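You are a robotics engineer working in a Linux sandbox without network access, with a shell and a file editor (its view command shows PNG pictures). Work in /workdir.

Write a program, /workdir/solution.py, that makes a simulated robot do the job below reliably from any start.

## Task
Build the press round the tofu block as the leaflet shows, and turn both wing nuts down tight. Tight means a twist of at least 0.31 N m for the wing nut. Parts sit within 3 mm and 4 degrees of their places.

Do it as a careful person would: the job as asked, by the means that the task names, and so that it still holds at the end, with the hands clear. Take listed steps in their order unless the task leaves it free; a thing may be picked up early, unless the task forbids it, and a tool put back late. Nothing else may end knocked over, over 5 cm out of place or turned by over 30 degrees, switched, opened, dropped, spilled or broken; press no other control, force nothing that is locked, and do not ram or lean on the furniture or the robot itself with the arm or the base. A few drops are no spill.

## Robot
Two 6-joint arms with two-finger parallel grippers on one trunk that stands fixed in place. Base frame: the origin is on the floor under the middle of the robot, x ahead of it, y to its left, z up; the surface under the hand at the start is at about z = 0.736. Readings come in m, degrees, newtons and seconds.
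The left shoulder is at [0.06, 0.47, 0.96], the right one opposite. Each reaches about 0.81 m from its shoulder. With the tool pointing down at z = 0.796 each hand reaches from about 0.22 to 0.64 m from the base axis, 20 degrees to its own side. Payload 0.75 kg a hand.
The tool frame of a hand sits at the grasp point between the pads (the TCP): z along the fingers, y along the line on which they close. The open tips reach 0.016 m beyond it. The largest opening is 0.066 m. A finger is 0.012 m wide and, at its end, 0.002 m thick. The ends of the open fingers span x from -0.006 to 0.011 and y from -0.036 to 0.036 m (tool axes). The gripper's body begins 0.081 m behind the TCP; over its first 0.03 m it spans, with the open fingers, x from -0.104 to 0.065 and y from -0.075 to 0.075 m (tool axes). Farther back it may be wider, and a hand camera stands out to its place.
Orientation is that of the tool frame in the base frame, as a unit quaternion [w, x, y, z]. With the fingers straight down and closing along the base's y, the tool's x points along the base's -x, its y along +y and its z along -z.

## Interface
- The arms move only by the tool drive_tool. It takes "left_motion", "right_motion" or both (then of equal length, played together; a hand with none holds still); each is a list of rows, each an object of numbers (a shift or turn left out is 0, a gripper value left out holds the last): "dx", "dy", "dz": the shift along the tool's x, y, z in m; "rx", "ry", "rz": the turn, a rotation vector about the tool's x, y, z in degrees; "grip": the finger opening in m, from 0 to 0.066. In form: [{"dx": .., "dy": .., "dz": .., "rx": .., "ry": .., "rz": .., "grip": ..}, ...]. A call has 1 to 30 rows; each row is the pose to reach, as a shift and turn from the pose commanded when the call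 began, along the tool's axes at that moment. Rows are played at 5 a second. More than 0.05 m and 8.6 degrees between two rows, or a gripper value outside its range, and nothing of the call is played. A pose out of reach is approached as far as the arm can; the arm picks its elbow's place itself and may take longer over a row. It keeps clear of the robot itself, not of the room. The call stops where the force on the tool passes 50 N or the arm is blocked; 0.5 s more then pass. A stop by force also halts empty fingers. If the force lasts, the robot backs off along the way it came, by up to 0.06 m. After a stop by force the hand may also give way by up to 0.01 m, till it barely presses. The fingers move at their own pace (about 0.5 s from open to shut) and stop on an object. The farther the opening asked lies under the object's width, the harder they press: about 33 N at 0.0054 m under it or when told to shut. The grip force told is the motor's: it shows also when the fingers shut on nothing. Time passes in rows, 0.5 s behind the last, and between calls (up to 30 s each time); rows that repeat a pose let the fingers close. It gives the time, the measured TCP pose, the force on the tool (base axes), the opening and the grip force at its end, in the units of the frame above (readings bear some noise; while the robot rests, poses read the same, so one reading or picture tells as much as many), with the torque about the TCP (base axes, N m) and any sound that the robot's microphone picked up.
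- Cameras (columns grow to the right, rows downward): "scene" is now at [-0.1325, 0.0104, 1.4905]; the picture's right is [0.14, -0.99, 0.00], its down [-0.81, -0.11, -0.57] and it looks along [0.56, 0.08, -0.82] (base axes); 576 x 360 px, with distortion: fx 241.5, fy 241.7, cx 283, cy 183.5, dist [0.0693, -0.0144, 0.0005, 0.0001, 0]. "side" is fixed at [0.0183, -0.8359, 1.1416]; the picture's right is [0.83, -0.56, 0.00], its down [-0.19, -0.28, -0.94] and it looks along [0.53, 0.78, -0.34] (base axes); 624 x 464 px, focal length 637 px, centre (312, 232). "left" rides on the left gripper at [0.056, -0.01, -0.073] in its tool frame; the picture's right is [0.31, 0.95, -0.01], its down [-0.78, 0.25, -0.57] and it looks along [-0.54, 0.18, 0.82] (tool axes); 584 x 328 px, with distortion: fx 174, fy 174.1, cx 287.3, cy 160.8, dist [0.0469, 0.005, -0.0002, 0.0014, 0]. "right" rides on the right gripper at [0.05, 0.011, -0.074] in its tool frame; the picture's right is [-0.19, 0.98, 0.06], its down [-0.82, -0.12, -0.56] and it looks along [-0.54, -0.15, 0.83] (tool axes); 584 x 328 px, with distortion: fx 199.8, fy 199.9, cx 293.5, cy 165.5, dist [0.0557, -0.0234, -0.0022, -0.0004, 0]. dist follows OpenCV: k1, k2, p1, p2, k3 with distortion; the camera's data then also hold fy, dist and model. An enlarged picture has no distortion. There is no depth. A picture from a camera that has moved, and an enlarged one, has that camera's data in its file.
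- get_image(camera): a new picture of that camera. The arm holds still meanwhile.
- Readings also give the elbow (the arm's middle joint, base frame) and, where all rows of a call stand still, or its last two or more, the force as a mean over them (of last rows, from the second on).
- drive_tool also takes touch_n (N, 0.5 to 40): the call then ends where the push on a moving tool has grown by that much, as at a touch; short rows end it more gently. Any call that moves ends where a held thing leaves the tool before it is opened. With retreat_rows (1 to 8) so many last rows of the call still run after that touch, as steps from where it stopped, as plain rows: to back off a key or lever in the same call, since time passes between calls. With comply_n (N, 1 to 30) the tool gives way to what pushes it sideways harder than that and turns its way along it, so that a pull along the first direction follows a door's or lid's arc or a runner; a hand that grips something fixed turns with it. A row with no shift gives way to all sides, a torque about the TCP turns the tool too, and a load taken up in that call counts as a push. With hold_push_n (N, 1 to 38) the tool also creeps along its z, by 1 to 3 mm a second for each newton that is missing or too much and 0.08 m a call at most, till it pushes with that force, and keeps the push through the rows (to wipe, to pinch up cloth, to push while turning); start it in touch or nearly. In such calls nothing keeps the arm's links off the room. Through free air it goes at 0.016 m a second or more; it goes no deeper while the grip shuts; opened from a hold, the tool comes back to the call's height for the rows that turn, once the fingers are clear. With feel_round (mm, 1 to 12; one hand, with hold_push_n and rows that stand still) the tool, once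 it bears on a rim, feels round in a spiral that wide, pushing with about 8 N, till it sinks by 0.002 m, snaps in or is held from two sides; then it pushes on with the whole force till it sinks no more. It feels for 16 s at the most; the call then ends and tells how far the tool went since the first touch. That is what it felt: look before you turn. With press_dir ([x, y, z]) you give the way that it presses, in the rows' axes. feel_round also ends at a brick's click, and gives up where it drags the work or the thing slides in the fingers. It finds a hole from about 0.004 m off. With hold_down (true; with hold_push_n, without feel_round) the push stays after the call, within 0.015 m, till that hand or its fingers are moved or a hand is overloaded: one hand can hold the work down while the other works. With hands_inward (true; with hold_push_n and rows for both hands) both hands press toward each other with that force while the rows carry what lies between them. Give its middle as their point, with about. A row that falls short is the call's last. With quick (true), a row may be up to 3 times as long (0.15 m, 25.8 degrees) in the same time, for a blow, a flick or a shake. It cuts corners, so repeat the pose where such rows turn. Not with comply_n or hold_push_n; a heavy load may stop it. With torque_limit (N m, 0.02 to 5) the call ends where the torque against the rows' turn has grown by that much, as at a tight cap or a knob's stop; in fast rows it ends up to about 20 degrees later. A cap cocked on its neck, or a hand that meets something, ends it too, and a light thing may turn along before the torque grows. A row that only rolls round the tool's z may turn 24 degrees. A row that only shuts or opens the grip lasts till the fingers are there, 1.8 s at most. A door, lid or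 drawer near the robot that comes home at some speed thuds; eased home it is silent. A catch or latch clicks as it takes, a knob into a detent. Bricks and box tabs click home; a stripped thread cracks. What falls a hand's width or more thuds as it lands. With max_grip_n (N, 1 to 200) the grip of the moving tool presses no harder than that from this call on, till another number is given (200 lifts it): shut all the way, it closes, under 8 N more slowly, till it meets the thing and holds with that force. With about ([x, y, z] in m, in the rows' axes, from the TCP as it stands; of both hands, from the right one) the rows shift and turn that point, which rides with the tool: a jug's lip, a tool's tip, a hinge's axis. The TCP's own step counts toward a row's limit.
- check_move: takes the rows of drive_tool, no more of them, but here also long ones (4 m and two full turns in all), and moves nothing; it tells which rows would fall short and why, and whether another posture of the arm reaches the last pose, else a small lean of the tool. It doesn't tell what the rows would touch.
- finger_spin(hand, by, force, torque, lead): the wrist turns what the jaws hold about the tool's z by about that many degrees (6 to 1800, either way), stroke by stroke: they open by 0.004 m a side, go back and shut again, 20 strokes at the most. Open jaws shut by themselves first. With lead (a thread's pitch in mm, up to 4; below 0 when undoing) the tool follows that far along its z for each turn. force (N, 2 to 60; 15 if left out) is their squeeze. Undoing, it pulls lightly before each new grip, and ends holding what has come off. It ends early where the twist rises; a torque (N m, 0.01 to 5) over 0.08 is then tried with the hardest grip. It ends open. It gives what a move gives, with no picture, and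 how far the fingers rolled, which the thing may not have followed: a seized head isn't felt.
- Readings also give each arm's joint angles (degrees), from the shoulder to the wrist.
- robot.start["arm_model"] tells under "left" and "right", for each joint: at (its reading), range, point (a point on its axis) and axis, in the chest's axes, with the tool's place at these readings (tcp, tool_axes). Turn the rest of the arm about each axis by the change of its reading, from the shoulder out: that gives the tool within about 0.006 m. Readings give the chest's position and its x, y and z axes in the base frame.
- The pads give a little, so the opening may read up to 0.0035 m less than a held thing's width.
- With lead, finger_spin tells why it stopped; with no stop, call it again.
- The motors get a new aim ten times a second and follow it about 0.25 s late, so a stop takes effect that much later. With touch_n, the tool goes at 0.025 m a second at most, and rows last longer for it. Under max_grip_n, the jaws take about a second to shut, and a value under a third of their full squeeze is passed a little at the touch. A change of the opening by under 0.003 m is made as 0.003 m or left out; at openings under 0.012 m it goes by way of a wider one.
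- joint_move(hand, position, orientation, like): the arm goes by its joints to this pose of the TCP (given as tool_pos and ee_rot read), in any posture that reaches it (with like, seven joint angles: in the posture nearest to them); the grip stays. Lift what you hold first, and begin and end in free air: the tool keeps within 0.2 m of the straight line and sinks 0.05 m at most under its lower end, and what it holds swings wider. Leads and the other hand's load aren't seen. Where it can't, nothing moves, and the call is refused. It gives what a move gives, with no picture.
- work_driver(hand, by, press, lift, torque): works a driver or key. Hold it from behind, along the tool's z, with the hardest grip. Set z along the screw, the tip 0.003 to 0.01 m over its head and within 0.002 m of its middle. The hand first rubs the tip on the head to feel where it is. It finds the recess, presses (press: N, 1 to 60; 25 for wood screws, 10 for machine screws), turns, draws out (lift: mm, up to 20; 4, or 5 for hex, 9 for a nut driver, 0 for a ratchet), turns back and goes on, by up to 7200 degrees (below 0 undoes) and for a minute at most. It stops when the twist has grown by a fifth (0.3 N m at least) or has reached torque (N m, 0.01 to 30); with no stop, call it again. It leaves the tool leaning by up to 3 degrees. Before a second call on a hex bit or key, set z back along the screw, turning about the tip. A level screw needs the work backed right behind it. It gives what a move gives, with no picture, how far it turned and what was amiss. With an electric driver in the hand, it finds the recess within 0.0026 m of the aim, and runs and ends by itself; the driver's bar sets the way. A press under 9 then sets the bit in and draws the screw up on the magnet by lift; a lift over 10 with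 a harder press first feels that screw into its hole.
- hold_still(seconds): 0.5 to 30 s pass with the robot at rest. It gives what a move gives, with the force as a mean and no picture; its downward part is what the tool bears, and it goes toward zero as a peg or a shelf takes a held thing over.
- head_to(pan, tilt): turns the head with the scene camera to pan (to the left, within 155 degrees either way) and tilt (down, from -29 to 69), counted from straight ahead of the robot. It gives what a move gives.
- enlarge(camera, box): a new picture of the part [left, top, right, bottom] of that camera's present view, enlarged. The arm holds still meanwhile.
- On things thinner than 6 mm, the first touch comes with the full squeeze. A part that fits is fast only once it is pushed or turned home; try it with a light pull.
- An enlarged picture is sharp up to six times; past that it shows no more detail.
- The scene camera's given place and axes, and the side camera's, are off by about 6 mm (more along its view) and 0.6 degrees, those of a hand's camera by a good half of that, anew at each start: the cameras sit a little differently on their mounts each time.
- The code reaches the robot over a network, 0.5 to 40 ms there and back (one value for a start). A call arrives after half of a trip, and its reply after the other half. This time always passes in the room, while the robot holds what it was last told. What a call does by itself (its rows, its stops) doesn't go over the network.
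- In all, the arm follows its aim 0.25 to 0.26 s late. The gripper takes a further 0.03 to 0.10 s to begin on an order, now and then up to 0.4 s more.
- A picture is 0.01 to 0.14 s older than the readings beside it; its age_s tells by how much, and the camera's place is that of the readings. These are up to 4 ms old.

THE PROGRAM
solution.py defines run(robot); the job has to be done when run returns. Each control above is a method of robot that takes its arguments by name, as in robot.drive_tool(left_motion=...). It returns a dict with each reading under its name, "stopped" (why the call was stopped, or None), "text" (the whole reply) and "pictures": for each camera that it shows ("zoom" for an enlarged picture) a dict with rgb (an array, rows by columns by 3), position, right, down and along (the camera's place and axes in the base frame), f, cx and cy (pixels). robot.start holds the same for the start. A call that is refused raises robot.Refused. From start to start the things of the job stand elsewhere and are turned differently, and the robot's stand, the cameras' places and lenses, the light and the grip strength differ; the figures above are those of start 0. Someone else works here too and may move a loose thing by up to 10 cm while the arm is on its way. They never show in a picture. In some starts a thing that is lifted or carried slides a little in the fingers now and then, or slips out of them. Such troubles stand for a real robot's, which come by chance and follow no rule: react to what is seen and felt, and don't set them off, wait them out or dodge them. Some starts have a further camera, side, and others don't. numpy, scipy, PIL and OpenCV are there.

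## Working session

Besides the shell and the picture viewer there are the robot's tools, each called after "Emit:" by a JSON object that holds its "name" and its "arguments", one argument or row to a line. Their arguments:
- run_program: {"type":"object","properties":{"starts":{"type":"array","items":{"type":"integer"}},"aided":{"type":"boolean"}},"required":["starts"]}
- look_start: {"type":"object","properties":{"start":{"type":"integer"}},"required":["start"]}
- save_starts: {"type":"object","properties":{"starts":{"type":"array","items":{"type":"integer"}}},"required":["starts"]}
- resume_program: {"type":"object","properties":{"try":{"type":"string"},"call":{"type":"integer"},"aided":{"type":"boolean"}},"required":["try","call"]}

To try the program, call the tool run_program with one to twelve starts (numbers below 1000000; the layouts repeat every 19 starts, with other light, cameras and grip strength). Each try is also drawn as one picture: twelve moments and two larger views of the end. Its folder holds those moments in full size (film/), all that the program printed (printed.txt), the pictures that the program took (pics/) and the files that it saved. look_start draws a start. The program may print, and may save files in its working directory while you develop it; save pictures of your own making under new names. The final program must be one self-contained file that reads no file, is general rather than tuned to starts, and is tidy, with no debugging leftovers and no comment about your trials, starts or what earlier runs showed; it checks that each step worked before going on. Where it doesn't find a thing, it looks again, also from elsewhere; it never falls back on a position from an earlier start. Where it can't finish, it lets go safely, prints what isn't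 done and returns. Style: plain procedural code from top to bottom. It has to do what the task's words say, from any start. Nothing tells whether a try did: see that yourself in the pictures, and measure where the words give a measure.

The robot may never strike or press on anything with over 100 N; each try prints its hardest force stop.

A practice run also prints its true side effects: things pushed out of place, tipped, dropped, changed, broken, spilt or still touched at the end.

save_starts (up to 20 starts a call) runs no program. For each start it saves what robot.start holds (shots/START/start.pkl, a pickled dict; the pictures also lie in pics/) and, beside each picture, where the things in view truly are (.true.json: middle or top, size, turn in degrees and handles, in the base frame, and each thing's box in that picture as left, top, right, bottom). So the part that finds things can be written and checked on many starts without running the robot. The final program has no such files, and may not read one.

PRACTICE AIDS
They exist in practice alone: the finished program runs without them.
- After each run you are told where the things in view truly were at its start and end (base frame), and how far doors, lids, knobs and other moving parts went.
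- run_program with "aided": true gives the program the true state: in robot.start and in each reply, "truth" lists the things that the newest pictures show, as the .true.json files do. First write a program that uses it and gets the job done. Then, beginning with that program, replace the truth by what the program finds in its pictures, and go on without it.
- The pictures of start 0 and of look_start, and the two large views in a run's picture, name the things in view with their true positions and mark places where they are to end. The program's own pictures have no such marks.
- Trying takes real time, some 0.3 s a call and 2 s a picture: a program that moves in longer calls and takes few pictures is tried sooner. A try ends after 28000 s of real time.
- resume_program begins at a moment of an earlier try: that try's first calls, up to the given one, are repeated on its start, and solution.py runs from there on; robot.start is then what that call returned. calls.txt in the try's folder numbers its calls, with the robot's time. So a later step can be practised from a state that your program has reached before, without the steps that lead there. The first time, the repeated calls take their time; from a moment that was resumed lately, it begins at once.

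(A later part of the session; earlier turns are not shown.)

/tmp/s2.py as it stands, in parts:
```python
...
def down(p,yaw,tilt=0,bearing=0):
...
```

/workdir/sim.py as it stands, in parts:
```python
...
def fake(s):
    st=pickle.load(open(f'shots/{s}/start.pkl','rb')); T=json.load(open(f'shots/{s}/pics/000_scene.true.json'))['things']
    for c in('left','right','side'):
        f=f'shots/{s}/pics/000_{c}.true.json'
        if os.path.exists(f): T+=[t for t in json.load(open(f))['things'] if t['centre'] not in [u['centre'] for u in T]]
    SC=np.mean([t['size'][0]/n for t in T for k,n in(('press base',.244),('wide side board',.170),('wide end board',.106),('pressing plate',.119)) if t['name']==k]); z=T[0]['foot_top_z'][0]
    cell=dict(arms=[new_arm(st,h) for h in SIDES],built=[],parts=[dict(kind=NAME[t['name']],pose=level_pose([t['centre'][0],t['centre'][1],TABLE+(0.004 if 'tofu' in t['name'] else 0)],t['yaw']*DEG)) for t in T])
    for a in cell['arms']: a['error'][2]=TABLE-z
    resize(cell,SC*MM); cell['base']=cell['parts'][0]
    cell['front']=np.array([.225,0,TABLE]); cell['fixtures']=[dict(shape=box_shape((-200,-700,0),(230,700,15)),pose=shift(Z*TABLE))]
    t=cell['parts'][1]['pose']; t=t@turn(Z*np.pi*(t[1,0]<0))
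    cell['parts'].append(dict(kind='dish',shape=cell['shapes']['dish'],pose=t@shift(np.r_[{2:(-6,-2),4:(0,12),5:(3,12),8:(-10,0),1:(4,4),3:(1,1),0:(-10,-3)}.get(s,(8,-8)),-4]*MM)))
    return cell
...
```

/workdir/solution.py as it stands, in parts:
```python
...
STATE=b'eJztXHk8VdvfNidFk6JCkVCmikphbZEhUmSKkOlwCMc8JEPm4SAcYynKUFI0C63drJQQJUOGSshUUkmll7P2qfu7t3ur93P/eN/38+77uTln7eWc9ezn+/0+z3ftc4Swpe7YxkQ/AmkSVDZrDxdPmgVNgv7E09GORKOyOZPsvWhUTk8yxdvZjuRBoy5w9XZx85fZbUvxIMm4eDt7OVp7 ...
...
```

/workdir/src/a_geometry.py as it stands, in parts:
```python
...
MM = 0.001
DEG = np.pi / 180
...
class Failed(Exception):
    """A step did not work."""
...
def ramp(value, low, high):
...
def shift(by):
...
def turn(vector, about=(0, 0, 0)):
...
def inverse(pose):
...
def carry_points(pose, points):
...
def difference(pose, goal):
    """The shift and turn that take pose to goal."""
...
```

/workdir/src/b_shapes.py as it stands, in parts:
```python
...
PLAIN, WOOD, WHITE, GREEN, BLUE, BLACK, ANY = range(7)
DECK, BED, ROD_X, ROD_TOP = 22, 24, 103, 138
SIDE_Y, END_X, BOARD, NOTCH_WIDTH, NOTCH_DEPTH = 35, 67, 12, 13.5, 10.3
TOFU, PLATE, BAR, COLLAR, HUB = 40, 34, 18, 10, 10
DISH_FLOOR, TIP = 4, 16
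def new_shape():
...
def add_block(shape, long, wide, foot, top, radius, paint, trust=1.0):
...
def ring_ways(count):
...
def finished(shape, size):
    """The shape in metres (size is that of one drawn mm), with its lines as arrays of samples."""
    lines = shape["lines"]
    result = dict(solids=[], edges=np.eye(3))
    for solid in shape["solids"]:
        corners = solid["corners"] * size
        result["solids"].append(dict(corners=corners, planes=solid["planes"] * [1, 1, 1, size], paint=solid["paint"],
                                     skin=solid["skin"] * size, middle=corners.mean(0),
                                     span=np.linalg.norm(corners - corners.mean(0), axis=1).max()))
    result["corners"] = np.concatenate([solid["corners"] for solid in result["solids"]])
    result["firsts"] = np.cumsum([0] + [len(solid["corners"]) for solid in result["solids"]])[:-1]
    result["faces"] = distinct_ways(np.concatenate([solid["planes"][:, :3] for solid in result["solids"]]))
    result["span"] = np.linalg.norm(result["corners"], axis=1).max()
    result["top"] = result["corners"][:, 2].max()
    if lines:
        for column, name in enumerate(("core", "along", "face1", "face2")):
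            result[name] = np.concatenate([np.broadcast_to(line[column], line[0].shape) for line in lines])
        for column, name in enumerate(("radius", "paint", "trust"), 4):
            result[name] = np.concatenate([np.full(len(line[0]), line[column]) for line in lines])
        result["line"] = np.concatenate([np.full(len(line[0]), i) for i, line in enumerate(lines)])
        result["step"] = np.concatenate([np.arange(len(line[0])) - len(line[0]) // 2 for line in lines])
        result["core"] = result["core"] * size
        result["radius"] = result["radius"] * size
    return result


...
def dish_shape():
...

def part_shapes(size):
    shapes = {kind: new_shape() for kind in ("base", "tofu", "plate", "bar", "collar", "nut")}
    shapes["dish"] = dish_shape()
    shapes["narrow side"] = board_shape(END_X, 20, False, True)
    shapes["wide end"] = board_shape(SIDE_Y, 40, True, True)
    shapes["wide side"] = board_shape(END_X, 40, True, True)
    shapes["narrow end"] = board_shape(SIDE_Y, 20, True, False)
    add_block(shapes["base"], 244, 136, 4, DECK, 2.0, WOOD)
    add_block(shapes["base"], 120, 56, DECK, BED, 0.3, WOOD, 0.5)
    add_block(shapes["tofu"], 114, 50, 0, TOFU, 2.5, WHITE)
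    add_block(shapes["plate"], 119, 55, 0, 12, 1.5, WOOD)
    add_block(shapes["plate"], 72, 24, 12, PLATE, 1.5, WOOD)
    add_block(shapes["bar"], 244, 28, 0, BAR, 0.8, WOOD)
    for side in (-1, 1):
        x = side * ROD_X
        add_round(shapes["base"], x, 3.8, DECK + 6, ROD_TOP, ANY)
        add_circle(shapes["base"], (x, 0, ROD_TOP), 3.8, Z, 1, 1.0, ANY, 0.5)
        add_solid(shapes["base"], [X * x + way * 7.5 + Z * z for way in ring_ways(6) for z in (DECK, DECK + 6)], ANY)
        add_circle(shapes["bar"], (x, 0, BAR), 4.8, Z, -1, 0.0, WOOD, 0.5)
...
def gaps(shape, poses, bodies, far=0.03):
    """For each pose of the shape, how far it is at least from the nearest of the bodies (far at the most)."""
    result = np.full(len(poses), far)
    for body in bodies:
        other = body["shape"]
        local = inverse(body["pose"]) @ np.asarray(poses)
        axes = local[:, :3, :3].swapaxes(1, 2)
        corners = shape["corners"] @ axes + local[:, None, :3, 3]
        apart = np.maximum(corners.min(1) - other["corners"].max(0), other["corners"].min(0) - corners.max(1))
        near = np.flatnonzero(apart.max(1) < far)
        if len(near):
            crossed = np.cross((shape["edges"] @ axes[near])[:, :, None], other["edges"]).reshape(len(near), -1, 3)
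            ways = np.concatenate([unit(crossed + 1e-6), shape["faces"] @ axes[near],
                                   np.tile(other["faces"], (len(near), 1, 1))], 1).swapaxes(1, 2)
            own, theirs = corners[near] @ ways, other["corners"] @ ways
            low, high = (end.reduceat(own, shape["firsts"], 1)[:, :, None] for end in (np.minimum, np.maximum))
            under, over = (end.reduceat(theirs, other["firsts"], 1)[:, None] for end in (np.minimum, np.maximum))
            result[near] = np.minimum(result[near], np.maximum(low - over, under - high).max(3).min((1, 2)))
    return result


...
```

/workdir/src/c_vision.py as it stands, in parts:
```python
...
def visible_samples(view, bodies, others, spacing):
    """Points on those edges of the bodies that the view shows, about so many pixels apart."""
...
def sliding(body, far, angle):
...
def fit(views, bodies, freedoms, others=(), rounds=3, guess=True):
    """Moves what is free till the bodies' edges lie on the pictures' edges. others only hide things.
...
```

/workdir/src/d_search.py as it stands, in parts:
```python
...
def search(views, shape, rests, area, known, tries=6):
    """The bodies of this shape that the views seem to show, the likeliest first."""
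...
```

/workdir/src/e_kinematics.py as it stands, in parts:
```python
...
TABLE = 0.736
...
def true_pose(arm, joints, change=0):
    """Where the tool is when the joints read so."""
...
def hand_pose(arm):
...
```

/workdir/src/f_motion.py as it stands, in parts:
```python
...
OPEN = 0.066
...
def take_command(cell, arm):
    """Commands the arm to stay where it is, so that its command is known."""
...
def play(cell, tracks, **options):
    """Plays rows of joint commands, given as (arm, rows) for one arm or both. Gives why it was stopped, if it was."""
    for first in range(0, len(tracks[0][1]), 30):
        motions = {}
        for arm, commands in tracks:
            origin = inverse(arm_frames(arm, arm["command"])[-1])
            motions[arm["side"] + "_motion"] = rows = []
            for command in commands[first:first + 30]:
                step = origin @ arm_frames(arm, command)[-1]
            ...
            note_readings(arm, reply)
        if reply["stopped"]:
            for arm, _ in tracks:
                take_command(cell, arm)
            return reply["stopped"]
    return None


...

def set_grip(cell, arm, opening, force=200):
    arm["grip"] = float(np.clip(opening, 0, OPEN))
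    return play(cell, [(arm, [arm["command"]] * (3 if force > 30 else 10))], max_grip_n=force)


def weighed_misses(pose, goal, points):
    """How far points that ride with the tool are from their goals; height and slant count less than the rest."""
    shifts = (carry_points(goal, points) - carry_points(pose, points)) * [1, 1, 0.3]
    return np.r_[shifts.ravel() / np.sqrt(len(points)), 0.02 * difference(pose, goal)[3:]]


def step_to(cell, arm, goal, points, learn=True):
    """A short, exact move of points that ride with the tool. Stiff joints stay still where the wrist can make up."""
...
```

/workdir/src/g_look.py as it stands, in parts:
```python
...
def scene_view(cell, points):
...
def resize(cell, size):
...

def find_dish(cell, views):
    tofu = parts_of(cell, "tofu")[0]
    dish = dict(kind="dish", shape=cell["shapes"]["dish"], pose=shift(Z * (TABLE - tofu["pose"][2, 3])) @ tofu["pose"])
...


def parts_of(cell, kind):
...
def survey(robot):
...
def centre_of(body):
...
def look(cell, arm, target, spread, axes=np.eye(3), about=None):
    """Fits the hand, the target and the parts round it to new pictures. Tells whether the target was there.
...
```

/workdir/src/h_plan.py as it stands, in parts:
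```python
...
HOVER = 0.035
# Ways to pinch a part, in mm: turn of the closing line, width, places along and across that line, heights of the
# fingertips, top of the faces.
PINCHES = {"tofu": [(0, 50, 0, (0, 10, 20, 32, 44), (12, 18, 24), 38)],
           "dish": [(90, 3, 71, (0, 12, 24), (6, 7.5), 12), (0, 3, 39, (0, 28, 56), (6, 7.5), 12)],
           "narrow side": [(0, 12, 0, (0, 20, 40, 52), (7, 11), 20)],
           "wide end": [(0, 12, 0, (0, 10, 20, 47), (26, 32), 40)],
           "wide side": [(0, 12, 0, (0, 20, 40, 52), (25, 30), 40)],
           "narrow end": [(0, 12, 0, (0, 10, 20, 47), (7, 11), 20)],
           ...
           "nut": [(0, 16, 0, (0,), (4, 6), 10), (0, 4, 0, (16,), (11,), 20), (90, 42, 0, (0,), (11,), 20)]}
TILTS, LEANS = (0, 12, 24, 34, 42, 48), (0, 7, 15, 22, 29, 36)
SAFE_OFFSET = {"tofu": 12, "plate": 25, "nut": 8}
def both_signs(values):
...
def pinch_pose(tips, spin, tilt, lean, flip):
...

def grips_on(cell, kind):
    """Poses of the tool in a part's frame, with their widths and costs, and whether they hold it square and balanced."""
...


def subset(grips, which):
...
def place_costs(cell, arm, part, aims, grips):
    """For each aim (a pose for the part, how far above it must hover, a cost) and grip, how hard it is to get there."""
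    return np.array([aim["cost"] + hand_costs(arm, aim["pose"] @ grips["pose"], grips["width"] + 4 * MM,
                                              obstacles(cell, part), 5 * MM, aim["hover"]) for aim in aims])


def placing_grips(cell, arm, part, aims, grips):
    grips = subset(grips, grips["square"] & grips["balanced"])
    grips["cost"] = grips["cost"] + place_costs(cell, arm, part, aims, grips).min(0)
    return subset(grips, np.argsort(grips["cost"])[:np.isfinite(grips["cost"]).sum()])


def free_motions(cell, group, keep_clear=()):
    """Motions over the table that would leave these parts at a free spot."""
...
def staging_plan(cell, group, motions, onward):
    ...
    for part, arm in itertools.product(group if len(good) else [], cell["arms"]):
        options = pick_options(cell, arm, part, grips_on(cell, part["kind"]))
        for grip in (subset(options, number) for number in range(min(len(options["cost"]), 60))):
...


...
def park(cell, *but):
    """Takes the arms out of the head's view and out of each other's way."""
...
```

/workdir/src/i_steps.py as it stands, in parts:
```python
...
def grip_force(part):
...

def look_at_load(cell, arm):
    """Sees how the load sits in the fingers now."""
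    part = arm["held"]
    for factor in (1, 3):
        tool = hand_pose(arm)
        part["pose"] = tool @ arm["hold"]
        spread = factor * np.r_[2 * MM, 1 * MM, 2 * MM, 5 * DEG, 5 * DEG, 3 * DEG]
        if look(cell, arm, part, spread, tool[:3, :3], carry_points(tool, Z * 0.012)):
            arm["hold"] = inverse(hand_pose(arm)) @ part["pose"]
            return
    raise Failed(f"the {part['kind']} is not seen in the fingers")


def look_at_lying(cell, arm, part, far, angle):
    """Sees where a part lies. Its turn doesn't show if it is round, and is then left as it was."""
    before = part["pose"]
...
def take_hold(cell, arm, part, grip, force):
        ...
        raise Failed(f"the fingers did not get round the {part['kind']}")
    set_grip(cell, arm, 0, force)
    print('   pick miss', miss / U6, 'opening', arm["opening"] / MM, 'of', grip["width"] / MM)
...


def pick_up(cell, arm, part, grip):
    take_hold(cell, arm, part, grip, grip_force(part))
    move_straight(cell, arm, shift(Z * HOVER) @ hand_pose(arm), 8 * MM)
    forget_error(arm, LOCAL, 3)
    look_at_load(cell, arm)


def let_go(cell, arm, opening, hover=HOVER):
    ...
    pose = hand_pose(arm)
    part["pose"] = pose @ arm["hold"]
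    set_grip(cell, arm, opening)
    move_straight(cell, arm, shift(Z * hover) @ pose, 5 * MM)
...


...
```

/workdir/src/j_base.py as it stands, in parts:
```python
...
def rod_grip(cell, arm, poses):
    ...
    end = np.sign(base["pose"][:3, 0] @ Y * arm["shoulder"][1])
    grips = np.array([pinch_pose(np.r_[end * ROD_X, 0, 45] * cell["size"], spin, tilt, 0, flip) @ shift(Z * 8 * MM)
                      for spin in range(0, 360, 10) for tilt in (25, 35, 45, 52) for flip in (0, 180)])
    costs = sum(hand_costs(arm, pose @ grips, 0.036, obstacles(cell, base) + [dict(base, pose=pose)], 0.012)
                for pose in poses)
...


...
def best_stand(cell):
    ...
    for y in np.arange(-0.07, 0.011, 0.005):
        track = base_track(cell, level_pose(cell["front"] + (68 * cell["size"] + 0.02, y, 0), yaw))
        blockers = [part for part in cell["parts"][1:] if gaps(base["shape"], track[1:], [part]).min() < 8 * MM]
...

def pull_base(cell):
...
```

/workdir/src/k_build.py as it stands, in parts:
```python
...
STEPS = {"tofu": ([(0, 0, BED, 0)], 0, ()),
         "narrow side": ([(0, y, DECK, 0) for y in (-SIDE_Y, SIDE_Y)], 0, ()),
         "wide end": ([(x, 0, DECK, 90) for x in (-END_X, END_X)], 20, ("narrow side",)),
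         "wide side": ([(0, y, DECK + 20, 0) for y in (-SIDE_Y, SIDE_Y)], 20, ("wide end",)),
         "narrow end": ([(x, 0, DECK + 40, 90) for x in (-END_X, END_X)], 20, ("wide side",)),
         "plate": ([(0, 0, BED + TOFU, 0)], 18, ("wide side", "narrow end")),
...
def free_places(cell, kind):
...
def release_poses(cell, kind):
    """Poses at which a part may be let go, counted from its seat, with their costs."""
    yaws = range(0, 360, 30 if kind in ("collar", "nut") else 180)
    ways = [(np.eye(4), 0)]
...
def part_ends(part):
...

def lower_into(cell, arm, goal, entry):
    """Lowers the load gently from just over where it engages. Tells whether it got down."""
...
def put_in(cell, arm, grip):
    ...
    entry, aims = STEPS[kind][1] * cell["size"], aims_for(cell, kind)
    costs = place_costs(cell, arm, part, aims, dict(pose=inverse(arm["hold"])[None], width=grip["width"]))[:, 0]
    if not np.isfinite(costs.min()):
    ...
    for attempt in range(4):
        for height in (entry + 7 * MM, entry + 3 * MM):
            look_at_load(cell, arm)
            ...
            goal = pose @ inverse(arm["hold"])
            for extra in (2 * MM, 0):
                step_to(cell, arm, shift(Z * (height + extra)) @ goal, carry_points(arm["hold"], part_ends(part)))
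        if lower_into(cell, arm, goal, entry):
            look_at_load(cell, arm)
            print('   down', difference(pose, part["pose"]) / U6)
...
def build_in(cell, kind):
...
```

```bash
cd /workdir
python jl.py 13 right 72 92 | awk '{print $1,$(NF-1),$NF}' | tr '\n' ';'
python - <<'EOF'
import re
def sub(f,a,b,n=1):
    s=open('src/'+f).read(); assert a in s,(f,a); open('src/'+f,'w').write(s.replace(a,b) if n==0 else s.replace(a,b,n))
open('ed.py','w').write('''def sub(f,a,b,n=1):
    import glob
    f=glob.glob('/workdir/src/'+f+'*')[0] if len(f)==1 else f
    s=open(f).read(); assert a in s,(f,a); assert n==0 or s.count(a)==1,(f,a,s.count(a)); open(f,'w').write(s.replace(a,b))
def func(f,name,new):
    import glob,re
    f=glob.glob('/workdir/src/'+f+'*')[0] if len(f)==1 else f
    s=open(f).read(); m=re.search(r'^def %s\\(.*?\\n(?=\\n\\n|\\n?\\Z)'%name,s,re.S|re.M); assert m,(f,name)
    open(f,'w').write(s[:m.start()]+new.strip('\\n')+'\\n'+s[m.end():] if new else s[:m.start()]+s[m.end()+2:])
''')
EOF
python - <<'EOF'
from ed import *
sub('b','DECK, BED, ROD_X, ROD_TOP = 22, 24,','DECK, BED, ROD_X, ROD_TOP = 22, 26,')
sub('b','120, 56, DECK, BED','120, 57, DECK, BED')
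sub('b','result = dict(solids=[], edges=np.eye(3))','result = dict(solids=[], edges=np.eye(3), size=size)')
sub('b','''def part_shapes(size):
    shapes = {kind: new_shape() for kind in ("base", "tofu", "plate", "bar", "collar", "nut")}
    shapes["dish"] = dish_shape()
''','''def tofu_shape(wide):
    shape = new_shape()
    add_block(shape, 114, wide, 0, TOFU, 2.5, WHITE)
    return shape


def part_shapes(size):
    shapes = {kind: new_shape() for kind in ("base", "plate", "bar", "collar", "nut")}
    shapes["tofu"] = tofu_shape(50)
''')
sub('b','''    add_block(shapes["tofu"], 114, 50, 0, TOFU, 2.5, WHITE)\n''','')
func('g','find_dish','''
def find_dish(cell):
    """Finds the dish under the tofu, and its size."""
    tofu = parts_of(cell, "tofu")[0]
    view = scene_view(cell, centre_of(tofu) + ring_ways(8) * 0.11)
    pose = shift(Z * (TABLE - tofu["pose"][2, 3])) @ tofu["pose"]
    dishes = [dict(kind="dish", shape=finished(dish_shape(), size), pose=pose) for size in np.arange(0.93, 1.13, 0.02) * MM]
    for dish in dishes:
        fit([view], [dish], [sliding(dish, 8 * MM, DEG)], cell["parts"])
    cell["parts"].append(max(dishes, key=lambda dish: dish["match"]))
''')
sub('g','find_dish(cell, views)\n    robot_frame','find_dish(cell)\n    robot_frame')
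sub('f','''        if reply["stopped"]:
            for arm, _ in tracks:
                take_command(cell, arm)
            return reply["stopped"]
''','''        stopped = reply["stopped"] or ("out of reach" in reply["text"] and "out of reach")
        if stopped:
            for arm in cell["arms"]:
                take_command(cell, arm)
            return stopped
''')
EOF
cat > devlog.py <<'EOF'
import pickle, time
np.set_printoptions(suppress=True, linewidth=200, precision=1)
U6=np.r_[[MM]*3,[DEG]*3]
class Log:
    def __init__(s, robot):
        s.robot=robot; s.start=robot.start; s.Refused=robot.Refused; s.n=globals().get('CALL',0); s.last=None
        s.f=open('log.pkl','wb'); s.rec('start',{},robot.start)
    def rec(s,name,kw,r):
        r=dict(r); r['n']=s.n; r['pictures']={k:{a:b for a,b in v.items() if a!='rgb'} for k,v in r.get('pictures',{}).items()}
        pickle.dump((name,kw,r),s.f); s.f.flush()
    def __getattr__(s,name):
        if name.startswith('__'): raise AttributeError(name)
        def f(**kw):
            s.n+=1
            r=getattr(s.robot,name)(**kw); s.rec(name,kw,r)
            if 'time' in r: s.last=r
            if r.get('stopped'): print('  [%d] STOP'%s.n,name,r['stopped'])
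            snd=[k+': '+str(v) for k,v in r.items() if 'sound' in k.lower() or 'heard' in k.lower() or 'out of reach' in k]
            if snd: print('  [%d]'%s.n,snd)
            return r
        return f
import zlib, base64, builtins
_OUT=open('out.txt','w')
def print(*a): builtins.print(*a,file=_OUT,flush=True)
def say(*a): print(*a); builtins.print(*a)
_fit_hand=fit_hand; ROB=[None]; _make_view=make_view
def make_view(picture,grey,pose):
    v=_make_view(picture,grey,pose); v['grey']=grey; return v
def _overlay(view,bodies,others):
    im=cv2.resize(view['rgb'],None,fx=2,fy=2,interpolation=cv2.INTER_CUBIC)
    s=visible_samples(view,list(bodies),list(others)+view.get('hiding',[]),5)
    for p,c in zip(s['pixel'],s['crease']):
        q=((p+0.5)*2-0.5).round().astype(int)
        im[max(q[1],0):q[1]+2,max(q[0],0):q[0]+2]=(0,255,255) if c else (255,0,255)
    return im
def fit_hand(arm,own,other,bodies,freedoms,others=()):
    P=true_pose(arm,own[0]['joints']); r=_fit_hand(arm,own,other,bodies,freedoms,others)
    if freedoms:
        n=ROB[0].n; t=freedoms[-1]['members'][0]
        for i,v in enumerate(own+other): cv2.imwrite('look%03d_%d.jpg'%(n,i),_overlay(v,bodies,others)[...,::-1])
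        print('  [%d] look'%n,t['kind'],'m %.2f/%d'%(t['match'],t['seen']),'views',*['%.2f'%v['match'] for v in own+other],'hand',(difference(P,r[0])/U6).round(1),'moved',(freedoms[-1]['basis']@freedoms[-1]['amount']/U6).round(1))
    return r
def save(cell):
    c={k:v for k,v in cell.items() if k not in('robot','shapes')}; sh=[p.pop('shape') for p in cell['parts']]
    c['sizes']=[s['size'] for s in sh]
    open('cell%03d.pkl'%cell['robot'].n,'wb').write(pickle.dumps(c)); print('  checkpoint',cell['robot'].n)
    for p,s in zip(cell['parts'],sh): p['shape']=s
def reshape(cell):
    cell['shapes']=part_shapes(cell['size'])
    for p,s in zip(cell['parts'],cell['sizes']): p['shape']=finished(dish_shape(),s) if p['kind']=='dish' else cell['shapes'][p['kind']]
def begin(robot):
    robot=ROB[0]=Log(robot)
    if 'STATE' in globals():
        cell,pics=pickle.loads(zlib.decompress(base64.b64decode(STATE))); cell['robot']=robot; reshape(cell)
        robot.start=dict(robot.start,pictures={k:dict(v,rgb=np.zeros(v['rgb'],np.uint8)) for k,v in pics.items()})
        return cell
    cell=survey(robot); save(cell); return cell
def gd(g):
    P=g['pose']; z=P[:3,2]; return 'at %s tilt %.0f lean %.0f w%.0f o%.0f'%((carry_points(P,[.0027,0,.016])/MM).round(),np.arctan2(z[0],-z[2])/DEG,np.arcsin(z[1])/DEG,g['width']/MM,g['opening']/MM)
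EOF
sed -i "s/    s+='STATE=%r\\\\n'%base64/    s+='CALL=%d\\\\n'%int(sys.argv[3])\n&/" build.py; tail -5 build.py
```

```text
72 0.066 0.1;73 0.0503 1.1;74 0.0479 1.8;77 0.0479 2.2;80 0.0479 2.8;81 0.0479 2.4;84 0.0479 2.5;85 0.0479 1.9;86 0.0479 3.1;91 0.0571 0.1;92 0.0571 0.0;    for p in pics.values(): p['rgb']=p['rgb'].shape
    s+='CALL=%d\n'%int(sys.argv[3])
    s+='STATE=%r\n'%base64.b64encode(zlib.compress(pickle.dumps((cell,pics))))
if sys.argv[1]!='-': s+=open(sys.argv[1]).read()
open('/workdir/solution.py','w').write(s); compile(s,'s','exec')
```

```bash
cd /workdir && python - <<'EOF'
from ed import *
sub('sim.py',"shape=cell['shapes']['dish']","shape=finished(dish_shape(),1.02*MM)")
sub('j',"(68 * cell[\"size\"] + 0.02, y, 0)","(0.126, y, 0)")
func('h','grips_on','''
def grips_on(part):
    """Poses of the tool in the part's frame with their widths and costs. A board that is pinched askew settles square."""
    kind, size = part["kind"], part["shape"]["size"]
    rows, safe = [], SAFE_OFFSET.get(kind, 45)
    for spin, width, aside, places, heights, top in PINCHES[kind]:
        leans = LEANS[:1] if kind == "collar" or (kind == "nut" and spin) else LEANS
        for side, place, tilt, lean, height, flip in itertools.product(
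                *(both_signs(values) for values in ((aside,), places, TILTS, leans)), heights, (0, 180)):
            tips = carry_points(turn(Z * spin * DEG), (place, side, height)) * size
            depth = top - height - width / 2 * abs(np.tan(lean * DEG)) * np.cos(tilt * DEG) + 5 * abs(np.sin(tilt * DEG))
            cost = (0.6 * (tilt / 45) ** 2 + (lean / 10) ** 2 + min((place / safe) ** 2, 1.5)
                    + 0.05 * (height - heights[0]) + 6 * ramp(depth, 6, 1) ** 2)
            if depth > 1:
                rows.append((pinch_pose(tips, spin, tilt, lean, flip), pinch_pose(tips, spin, tilt, lean * (width > BOARD), flip),
                             width * size, cost, abs(lean) < 10, abs(place) < 1.2 * safe and not aside))
    return dict(zip(("pose", "settled", "width", "cost", "square", "balanced"), map(np.array, zip(*rows))))
''')
sub('h','grips_on(cell, part["kind"])','grips_on(part)',0)
func('h','placing_grips','''
def placing_grips(cell, arm, part, aims, grips):
    grips = subset(grips, grips["square"] & grips["balanced"])
    _, firsts, same = np.unique(grips["settled"], axis=0, return_index=True, return_inverse=True)
    grips["cost"] = grips["cost"] + place_costs(cell, arm, part, aims, subset(grips, firsts)).min(0)[same.ravel()]
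    return subset(grips, np.argsort(grips["cost"])[:np.isfinite(grips["cost"]).sum()])
''')
sub('h','aim["pose"] @ grips["pose"]','aim["pose"] @ grips["settled"]')
sub('k','dict(pose=inverse(arm["hold"])[None]','dict(settled=inverse(arm["hold"])[None]')
EOF
python -m cProfile -o /tmp/p.out t12.py 4 | cut -c1-150; python -c "
import pstats; pstats.Stats('/tmp/p.out').sort_stats('cumtime').print_stats(22)" | tail -24 | cut -c1-140
```

```text
layout 4 1.055 blockers [] [ 0.35 -0.03] [np.float64(0.0), np.float64(0.0)]
   dish 3.1 r at [-72.  24.   6.] tilt -0 lean -34 w3 o13 11s slide [-86. -91. -15.]
   tofu 0.1 r at [ 0.  0. 13.] tilt 12 lean 0 w53 o66 2s 
    408/1    0.006    0.000   16.166   16.166 {built-in method builtins.exec}
        1    0.001    0.001   16.166   16.166 t12.py:1(<module>)
57183/11088    0.010    0.000   13.831    0.001 {built-in method builtins.min}
        4    0.000    0.000   13.830    3.457 t12.py:11(<genexpr>)
        2    0.005    0.003   13.830    6.915 SRC:1305(plan_transfer)
        1    0.026    0.026    9.302    9.302 SRC:1277(staging_plan)
        6    0.499    0.083    8.908    1.485 SRC:1190(grips_on)
    89840    1.488    0.000    7.456    0.000 SRC:1185(pinch_pose)
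      327    0.971    0.003    5.093    0.016 SRC:299(gaps)
   408493    2.067    0.000    5.060    0.000 SRC:51(turn)
       56    0.042    0.001    5.048    0.090 SRC:1223(hand_costs)
     1024    2.527    0.002    2.527    0.002 {method 'reduceat' of 'numpy.ufunc' objects}
        8    0.014    0.002    2.101    0.263 SRC:1235(pick_options)
   408493    1.985    0.000    1.985    0.000 {Rodrigues}
      768    0.004    0.000    1.644    0.002 SRC:314(<genexpr>)
    14290    1.473    0.000    1.473    0.000 {method 'reduce' of 'numpy.ufunc' objects}
        4    0.000    0.000    1.388    0.347 SRC:1250(placing_grips)
        5    0.001    0.000    1.383    0.277 SRC:1244(place_costs)
        2    0.003    0.002    1.168    0.584 SRC:1450(rod_grip)
        2    0.000    0.000    1.108    0.554 {built-in method builtins.sum}
       12    0.001    0.000    1.108    0.092 SRC:1456(<genexpr>)

Traceback (most recent call last):
  File "t12.py", line 18, in <module>
    g=plan['grip']; c=place_costs(cell,plan['arm'],p,aims,dict(pose=g['pose'][None],width=g['width']))[:,0]; a=aims[c.argmin()]
                      ~~~~~~~~~~~^^^^^^^^^^^^^^^^^^^^^^^^^^^^^^^^^^^^^^^^^^^^^^^^^^^^^^^^^^^^^^^^^^^^^
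  File "SRC", line 1246, in place_costs
KeyError: 'settled'
```

```bash
cd /workdir && python - <<'EOF'
from ed import *
func('h','pinch_pose','''
def combinations(*choices):
    return np.array(list(itertools.product(*choices)), float).T


def pinch_poses(tips, spin, tilt, lean, flip):
    """Tool poses with the fingertips at these points, tilted about the closing line and leaning across it."""
    poses = np.tile(np.eye(4), (len(spin), 1, 1))
    poses[:, :3, :3] = (Rotation.from_euler("ZYX", np.c_[spin, 180 + tilt, lean] * DEG)
                        * Rotation.from_rotvec(np.outer(flip * DEG, Z))).as_matrix()
    poses[:, :3, 3] = tips
    return poses @ shift(-np.r_[2.7, 0, TIP] * MM)
''')
func('h','grips_on','''
def grips_on(part):
    """Poses of the tool in the part's frame with their widths and costs. A board that is pinched askew settles square."""
    kind, size = part["kind"], part["shape"]["size"]
    families, safe = [], SAFE_OFFSET.get(kind, 45)
    for spins, width, aside, places, heights, top in PINCHES[kind]:
        leans = (0,) if kind in ("collar", "nut") else LEANS
        side, place, tilt, lean, spin, height, flip = combinations(
            *(both_signs(values) for values in ((aside,), places, TILTS, leans)), spins, heights, (0, 180))
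        tips = Rotation.from_rotvec(np.outer(spin * DEG, Z)).apply(np.c_[place, side, height]) * size
        depth = top - height - width / 2 * abs(np.tan(lean * DEG)) * np.cos(tilt * DEG) + 5 * abs(np.sin(tilt * DEG))
        cost = (0.6 * (tilt / 45) ** 2 + (lean / 10) ** 2 + np.minimum((place / safe) ** 2, 1.5)
                + 0.05 * (height - heights[0]) + 6 * ramp(depth, 6, 1) ** 2)
        families.append(subset(dict(
            pose=pinch_poses(tips, spin, tilt, lean, flip), width=width * size + 0 * cost, cost=cost,
            settled=pinch_poses(tips, spin, tilt, lean * (width > BOARD), flip), square=abs(lean) < 10,
            balanced=(abs(place) < 1.2 * safe) & (side == 0)), depth > 1))
    return {name: np.concatenate([family[name] for family in families]) for name in families[0]}
''')
s=open('src/h_plan.py').read(); a=s.index('# Ways to pinch'); b=s.index('TILTS, LEANS =')
s=s[:a]+'''# Ways to pinch a part, in mm: turns of the closing line, width, places along and across that line, heights of the
# fingertips, top of the faces.
PINCHES = {"tofu": [([0], 50, 0, (0, 10, 20, 32, 44), (12, 18, 24), 38)],
           "dish": [([90], 3, 71, (0, 12, 24), (6, 7.5), 12), ([0], 3, 39, (0, 28, 56), (6, 7.5), 12)],
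           "narrow side": [([0], 12, 0, (0, 20, 40, 52), (7, 11), 20)],
           "wide end": [([0], 12, 0, (0, 10, 20, 47), (26, 32), 40)],
           "wide side": [([0], 12, 0, (0, 20, 40, 52), (25, 30), 40)],
           "narrow end": [([0], 12, 0, (0, 10, 20, 47), (7, 11), 20)],
           "plate": [([0], 24, 0, (0, 14, 27), (17, 22, 25), 33)],
           "bar": [([0], 28, 0, (0, 20, 45, 80, 108), (5, 9, 12), 18)],
           "collar": [(range(0, 180, 15), 21, 0, (0,), (4, 6), 10)],
           "nut": [([0], 16, 0, (0,), (4, 6), 10), ([0], 4, 0, (16,), (11,), 20), ([90], 42, 0, (0,), (11,), 20)]}
'''+s[b:]; open('src/h_plan.py','w').write(s)
sub('j','''    grips = np.array([pinch_pose(np.r_[end * ROD_X, 0, 45] * cell["size"], spin, tilt, 0, flip) @ shift(Z * 8 * MM)
                      for spin in range(0, 360, 10) for tilt in (25, 35, 45, 52) for flip in (0, 180)])
''','''    grips = pinch_poses(np.r_[end * ROD_X, 0, 45] * cell["size"],
                        *combinations(range(0, 360, 10), (25, 35, 45, 52), [0], (0, 180))) @ shift(Z * 8 * MM)
''')
sub('k','yaws = range(0, 360, 30 if kind in ("collar", "nut") else 180)','yaws = range(0, 360, {"collar": 90, "nut": 30}.get(kind, 180))')
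sub('b','own, theirs = corners[near] @ ways, other["corners"] @ ways','own, theirs = (np.float32(points @ ways) for points in (corners[near], other["corners"]))')
sub('t12.py',"dict(pose=g['pose'][None]","dict(settled=g['settled'][None]")
EOF
export OMP_NUM_THREADS=1; python -m cProfile -o /tmp/p.out t12.py 4 2>&1| cut -c1-150 | tail -22; python -c "
import pstats; pstats.Stats('/tmp/p.out').sort_stats('cumtime').print_stats(16)" | tail -15 | cut -c1-120
```

```text
layout 4 1.055 blockers [] [ 0.35 -0.03] [np.float64(0.0), np.float64(0.0)]
   dish 3.1 r at [-72.  24.   6.] tilt -0 lean -34 w3 o13 3s slide [-86. -91. -15.]
   tofu 0.1 r at [ 0.  0. 13.] tilt 12 lean 0 w53 o66 1s place 0.0 0 0
   narrow side 1.4 l at [0. 0. 7.] tilt 0 lean 0 w13 o39 10s place 1.4 23 2
   narrow side 2.6 l at [-42.   0.  12.] tilt 12 lean 0 w13 o29 3s place 1.6 23 2
   wide end 1.1 r at [-50.   0.  27.] tilt 0 lean 0 w13 o39 5s place 0.0 0 0
   wide end 1.1 r at [-50.   0.  27.] tilt 0 lean 0 w13 o39 2s place 0.0 0 0
   wide side 0.3 l at [ 0.  0. 32.] tilt 12 lean 0 w13 o39 3s place 0.0 0 0
   wide side 0.7 l at [ 0.  0. 32.] tilt 24 lean -0 w13 o39 1s place 0.1 0 0
   narrow end 0.6 r at [ 0.  0. 12.] tilt -34 lean 0 w13 o39 3s place 0.0 0 0
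   narrow end 1.4 r at [ 0.  0. 12.] tilt 34 lean -7 w13 o39 1s place 0.0 0 0
   plate 14.1 r at [ 0.  0. 26.] tilt -34 lean 29 w25 o41 2s carry [-132.  -38.   15.]
   plate 0.3 r at [ 0.  0. 18.] tilt 0 lean 0 w25 o51 3s place 0.0 0 0
   bar 4.7 l at [ 0.  0. 13.] tilt 34 lean 15 w30 o56 3s slide [-107.  -21.    0.]
   bar 0.0 l at [0. 0. 5.] tilt 12 lean 0 w30 o56 2s place 0.0 0 0
   collar 0.1 l at [0. 0. 4.] tilt -0 lean 0 w22 o48 5s place 0.1 0 0
   collar 0.8 l at [0. 0. 6.] tilt -19 lean 29 w22 o48 1s place 0.4 0 0
   nut 0.0 r at [ 0.  0. 12.] tilt 0 lean 0 w44 o66 3s place 0.0 0 0
   nut 0.2 r at [ 0.  0. 12.] tilt 0 lean 24 w44 o66 1s place 0.0 0 0
       42    0.001    0.000   51.427    1.224 t12.py:11(<genexpr>)
       24    0.087    0.004   51.427    2.143 SRC:1314(plan_transfer)
      995    4.581    0.005   44.331    0.045 SRC:299(gaps)
      744    0.175    0.000   43.994    0.059 SRC:1232(hand_costs)
       63    0.042    0.001   34.407    0.546 SRC:1253(place_costs)
       48    0.003    0.000   33.993    0.708 SRC:1259(placing_grips)
     8388   20.784    0.002   20.784    0.002 {method 'reduceat' of 'numpy.ufunc' objects}
   139329   14.554    0.000   14.554    0.000 {method 'reduce' of 'numpy.ufunc' objects}
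     6291    0.041    0.000   13.845    0.002 SRC:314(<genexpr>)
       56    0.028    0.001    8.409    0.150 SRC:1244(pick_options)
    47689    0.037    0.000    7.879    0.000 {method 'max' of 'numpy.ndarray' objects}
     6291    0.022    0.000    7.002    0.001 SRC:315(<genexpr>)
```

```bash
cd /workdir && python - <<'EOF'
from ed import *
func('f','set_grip','''
def set_grip(cell, arm, opening, force=200):
    """Moves the fingers and waits till they are at rest."""
    arm["grip"] = float(np.clip(opening, 0, OPEN))
    for _ in range(8):
        before = arm["opening"]
        play(cell, [(arm, [arm["command"]] * 4)], max_grip_n=force)
        if force > 10 or abs(arm["opening"] - before) < 0.3 * MM:
            return
''')
func('i','look_at_load','''
def look_at_load(cell, arm):
    """Sees how the load sits in the fingers now."""
    part = arm["held"]
    if part["kind"] == "tofu":
        part["shape"] = finished(tofu_shape(np.clip(arm["opening"] / cell["size"], 40, 50)), cell["size"])
    for factor in (1, 3):
        tool = hand_pose(arm)
        part["pose"] = tool @ arm["hold"]
        spread = factor * np.r_[2 * MM, 1 * MM, 2 * MM, 3 * DEG, 5 * DEG, 2 * DEG]
        if look(cell, arm, part, spread, tool[:3, :3], carry_points(tool, Z * 0.012)):
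            arm["hold"] = inverse(hand_pose(arm)) @ part["pose"]
            return
    raise Failed(f"the {part['kind']} is not seen in the fingers")
''')
sub('i','''    take_hold(cell, arm, part, grip, grip_force(part))
    move_straight''','''    take_hold(cell, arm, part, grip, grip_force(part))
    arm["hold"] = inverse(grip["settled"]) @ grip["pose"] @ arm["hold"]
    move_straight''')
sub('i','''    part["pose"] = pose @ arm["hold"]
    set_grip''','''    part.update(pose=pose @ arm["hold"], shape=cell["shapes"].get(part["kind"], part["shape"]))
    set_grip''')
func('k','wiggle','''
def wiggle(cell, arm, ends, radius, swing):
    """Moves the load's ends round a small circle by the wrist alone, while the arm keeps up its light push."""
    rates = np.array([carry_points(true_pose(arm, arm["joints"] + 1e-5 * way), ends)[:, :2].ravel() for way in np.eye(7, 6)[3:]])
    circle = np.r_[ring_ways(8), [X, 0 * X]][:, :2] * radius
    changes = np.c_[circle, circle * swing] @ np.linalg.pinv((rates[:3] - rates[3]) / 1e-5, 0.05)
    play(cell, [(arm, arm["command"] + np.c_[0 * changes, changes])])


def level_miss(arm, goal, points):
    return np.linalg.norm((carry_points(goal, points) - carry_points(hand_pose(arm), points))[:, :2], axis=1).max()


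def line_up(cell, arm, goal, points, tolerance, learn):
    for _ in range(6):
        step_to(cell, arm, goal, points, learn)
        print('      line', difference(goal, hand_pose(arm)) / U6, '%.1f' % (level_miss(arm, goal, points) / MM))
        if level_miss(arm, goal, points) < tolerance:
            return
''')
func('k','lower_into','''
def lower_into(cell, arm, goal):
    """Lowers the load gently from just over where it engages. Tells whether it got down."""
    ends = carry_points(arm["hold"], part_ends(arm["held"]))
    wanted = height = hand_pose(arm)[2, 3] - goal[2, 3]
    wiggles = [(radius * MM, swing) for radius in (1.0, 1.8, 2.8) for swing in (1, -1)]
    while height > 0.7 * MM and (wanted > -3 * MM or height > 2.5 * MM):
        if height - wanted < 5 * MM:
            wanted = max(wanted - 3.5 * MM, height - 7 * MM)
            step_to(cell, arm, shift(Z * wanted) @ goal, ends, False)
        elif wiggles:
            wiggle(cell, arm, ends, *wiggles.pop(0))
        else:
            return False
        height = hand_pose(arm)[2, 3] - goal[2, 3]
        print('      lower %.1f' % (wanted / MM), len(wiggles), difference(goal, hand_pose(arm)) / U6)
    return True
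''')
sub('k','''            for extra in (2 * MM, 0):
                step_to(cell, arm, shift(Z * (height + extra)) @ goal, carry_points(arm["hold"], part_ends(part)))
        if lower_into(cell, arm, goal, entry):
''','''            ends = carry_points(arm["hold"], part_ends(part))
            line_up(cell, arm, shift(Z * height) @ goal, ends, 1.2 * MM, True)
        if lower_into(cell, arm, goal):
            if level_miss(arm, goal, ends) > 0.8 * MM:
                line_up(cell, arm, goal, ends, 0.8 * MM, False)
''')
sub('k','(entry + 7 * MM, entry + 3 * MM)','(entry + 9 * MM, entry + 3 * MM)')
EOF
cat > /tmp/s.py <<'EOF'
def run(robot):
    cell=begin(robot)
    if 'STATE' not in globals(): pull_base(cell); park(cell); save(cell)
    for kind in list(STEPS)[:8]:
        while free_places(cell,kind):
            t0=time.time(); build_in(cell,kind); print('   took %.0f'%(time.time()-t0)); save(cell)
    park(cell)
EOF
python build.py /tmp/s.py
```

```text
(no output)
```

Emit:
{"name": "run_program", "arguments": {
  "starts": [0,4]
}}

```text
start 0: the program crashed; ended at 843 s after 463 calls; force stops 0; side effects: the hand isn't clear of tp tall side; picture: runs/016_start0/film.png
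truly, at the start (base frame, m): press base middle [0.459, -0.061, 0.808], turned -88.0 degrees; tofu block middle [0.627, -0.06, 0.761], turned 99.0 degrees; narrow side board middle [0.411, 0.181, 0.747], turned -97.0 degrees; narrow side board middle [0.48, 0.214, 0.747], turned -110.0 degrees; wide end board middle [0.433, -0.247, 0.757], turned 7.0 degrees; wide end board middle [0.39, -0.29, 0.757], turned -25.0 degrees; wide side board middle [0.57, 0.168, 0.757], turned -94.0 degrees; wide side board middle [0.616, 0.169, 0.757], turned -90.0 degrees; narrow end board middle [0.426, -0.342, 0.747], turned 5.0 degrees; narrow end board middle [0.474, -0.399, 0.747], turned -6.0 degrees; pressing plate middle [0.624, -0.236, 0.754], turned -63.0 degrees; cross bar middle [0.69, 0.232, 0.746], turned -107.0 degrees; press collar middle [0.517, 0.362, 0.742], turned -59.0 degrees; press collar middle [0.544, 0.313, 0.742], turned -84.0 degrees; wing nut middle [0.487, -0.465, 0.747], turned -88.0 degrees; wing nut middle [0.627, -0.422, 0.747], turned -55.0 degrees
truly, at the end (base frame, m): press base middle [0.352, -0.043, 0.808], turned -89.0 degrees; tofu block middle [0.352, -0.035, 0.784], turned 90.0 degrees; narrow side board middle [0.396, -0.039, 0.765], turned -85.0 degrees; narrow side board middle [0.305, -0.039, 0.769], turned 90.0 degrees; wide end board middle [0.362, -0.107, 0.786], turned 0.0 degrees; wide end board middle [0.349, 0.031, 0.786], turned -180.0 degrees; wide side board middle [0.389, -0.037, 0.809], turned -89.0 degrees; wide side board middle [0.616, 0.169, 0.757], turned -90.0 degrees; narrow end board middle [0.426, -0.342, 0.747], turned 5.0 degrees; narrow end board middle [0.474, -0.399, 0.747], turned -6.0 degrees;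 pressing plate middle [0.624, -0.236, 0.754], turned -63.0 degrees; cross bar middle [0.69, 0.232, 0.746], turned -107.0 degrees; press collar middle [0.517, 0.362, 0.742], turned -59.0 degrees; press collar middle [0.544, 0.313, 0.742], turned -84.0 degrees; wing nut middle [0.487, -0.465, 0.747], turned -88.0 degrees; wing nut middle [0.627, -0.422, 0.747], turned -55.0 degrees
Traceback (most recent call last):
  File "solution.py", line 1743, in run
    t0=time.time(); build_in(cell,kind); print('   took %.0f'%(time.time()-t0)); save(cell)
                    ~~~~~~~~^^^^^^^^^^^
  File "solution.py", line 1674, in build_in
    pick_up(cell, plan["arm"], plan["part"], plan["grip"])
    ~~~~~~~^^^^^^^^^^^^^^^^^^^^^^^^^^^^^^^^^^^^^^^^^^^^^^^
  File "solution.py", line 1426, in pick_up
    take_hold(cell, arm, part, grip, grip_force(part))
    ~~~~~~~~~^^^^^^^^^^^^^^^^^^^^^^^^^^^^^^^^^^^^^^^^^
  File "solution.py", line 1417, in take_hold
    raise Failed(f"the fingers did not get round the {part['kind']}")
<run_path>.Failed: the fingers did not get round the wide side

start 4: the program crashed; ended at 168 s after 63 calls; force stops 0; side effects: the hand isn't clear of tp tofu; picture: runs/016_start4/film.png
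truly, at the start (base frame, m): press base middle [0.491, -0.061, 0.813], turned -93.0 degrees; tofu block middle [0.642, -0.031, 0.765], turned 88.0 degrees; narrow side board middle [0.466, 0.24, 0.751], turned -112.0 degrees; narrow side board middle [0.513, 0.21, 0.751], turned -95.0 degrees; wide end board middle [0.564, -0.236, 0.761], turned 4.0 degrees; wide end board middle [0.568, -0.28, 0.761], turned 6.0 degrees; wide side board middle [0.568, 0.262, 0.761], turned -84.0 degrees; wide side board middle [0.631, 0.193, 0.761], turned -78.0 degrees; narrow end board middle [0.552, -0.323, 0.751], turned -2.0 degrees; narrow end board middle [0.489, -0.383, 0.751], turned -48.0 degrees; pressing plate middle [0.737, -0.262, 0.758], turned -89.0 degrees; cross bar middle [0.687, 0.246, 0.75], turned -89.0 degrees; press collar middle [0.643, 0.395, 0.745], turned -65.0 degrees; press collar middle [0.485, 0.42, 0.745], turned -80.0 degrees; wing nut middle [0.57, -0.411, 0.751], turned -38.0 degrees; wing nut middle [0.671, -0.285, 0.751], turned -39.0 degrees
truly, at the end (base frame, m): press base middle [0.354, -0.026, 0.813], turned -90.0 degrees; tofu block middle [0.542, -0.124, 0.765], turned 72.0 degrees; narrow side board middle [0.466, 0.24, 0.751], turned -112.0 degrees; narrow side board middle [0.513, 0.21, 0.751], turned -95.0 degrees; wide end board middle [0.564, -0.236, 0.761], turned 4.0 degrees; wide end board middle [0.568, -0.28, 0.761], turned 6.0 degrees; wide side board middle [0.568, 0.262, 0.761], turned -84.0 degrees; wide side board middle [0.631, 0.193, 0.761], turned -78.0 degrees; narrow end board middle [0.552, -0.323, 0.751], turned -2.0 degrees; narrow end board middle [0.489, -0.383, 0.751], turned -48.0 degrees; pressing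 plate middle [0.737, -0.262, 0.758], turned -89.0 degrees; cross bar middle [0.687, 0.246, 0.75], turned -89.0 degrees; press collar middle [0.643, 0.395, 0.745], turned -65.0 degrees; press collar middle [0.485, 0.42, 0.745], turned -80.0 degrees; wing nut middle [0.57, -0.411, 0.751], turned -38.0 degrees; wing nut middle [0.671, -0.285, 0.751], turned -39.0 degrees
Traceback (most recent call last):
  File "solution.py", line 1743, in run
    t0=time.time(); build_in(cell,kind); print('   took %.0f'%(time.time()-t0)); save(cell)
                    ~~~~~~~~^^^^^^^^^^^
  File "solution.py", line 1672, in build_in
    stage(cell, plan)
    ~~~~~^^^^^^^^^^^^
  File "solution.py", line 1462, in stage
    look_at_lying(cell, arm, other, 8 * MM, 8 * DEG)
    ~~~~~~~~~~~~~^^^^^^^^^^^^^^^^^^^^^^^^^^^^^^^^^^^
  File "solution.py", line 1402, in look_at_lying
    raise Failed(f"the {part['kind']} is not where it was")
<run_path>.Failed: the tofu is not where it was
```

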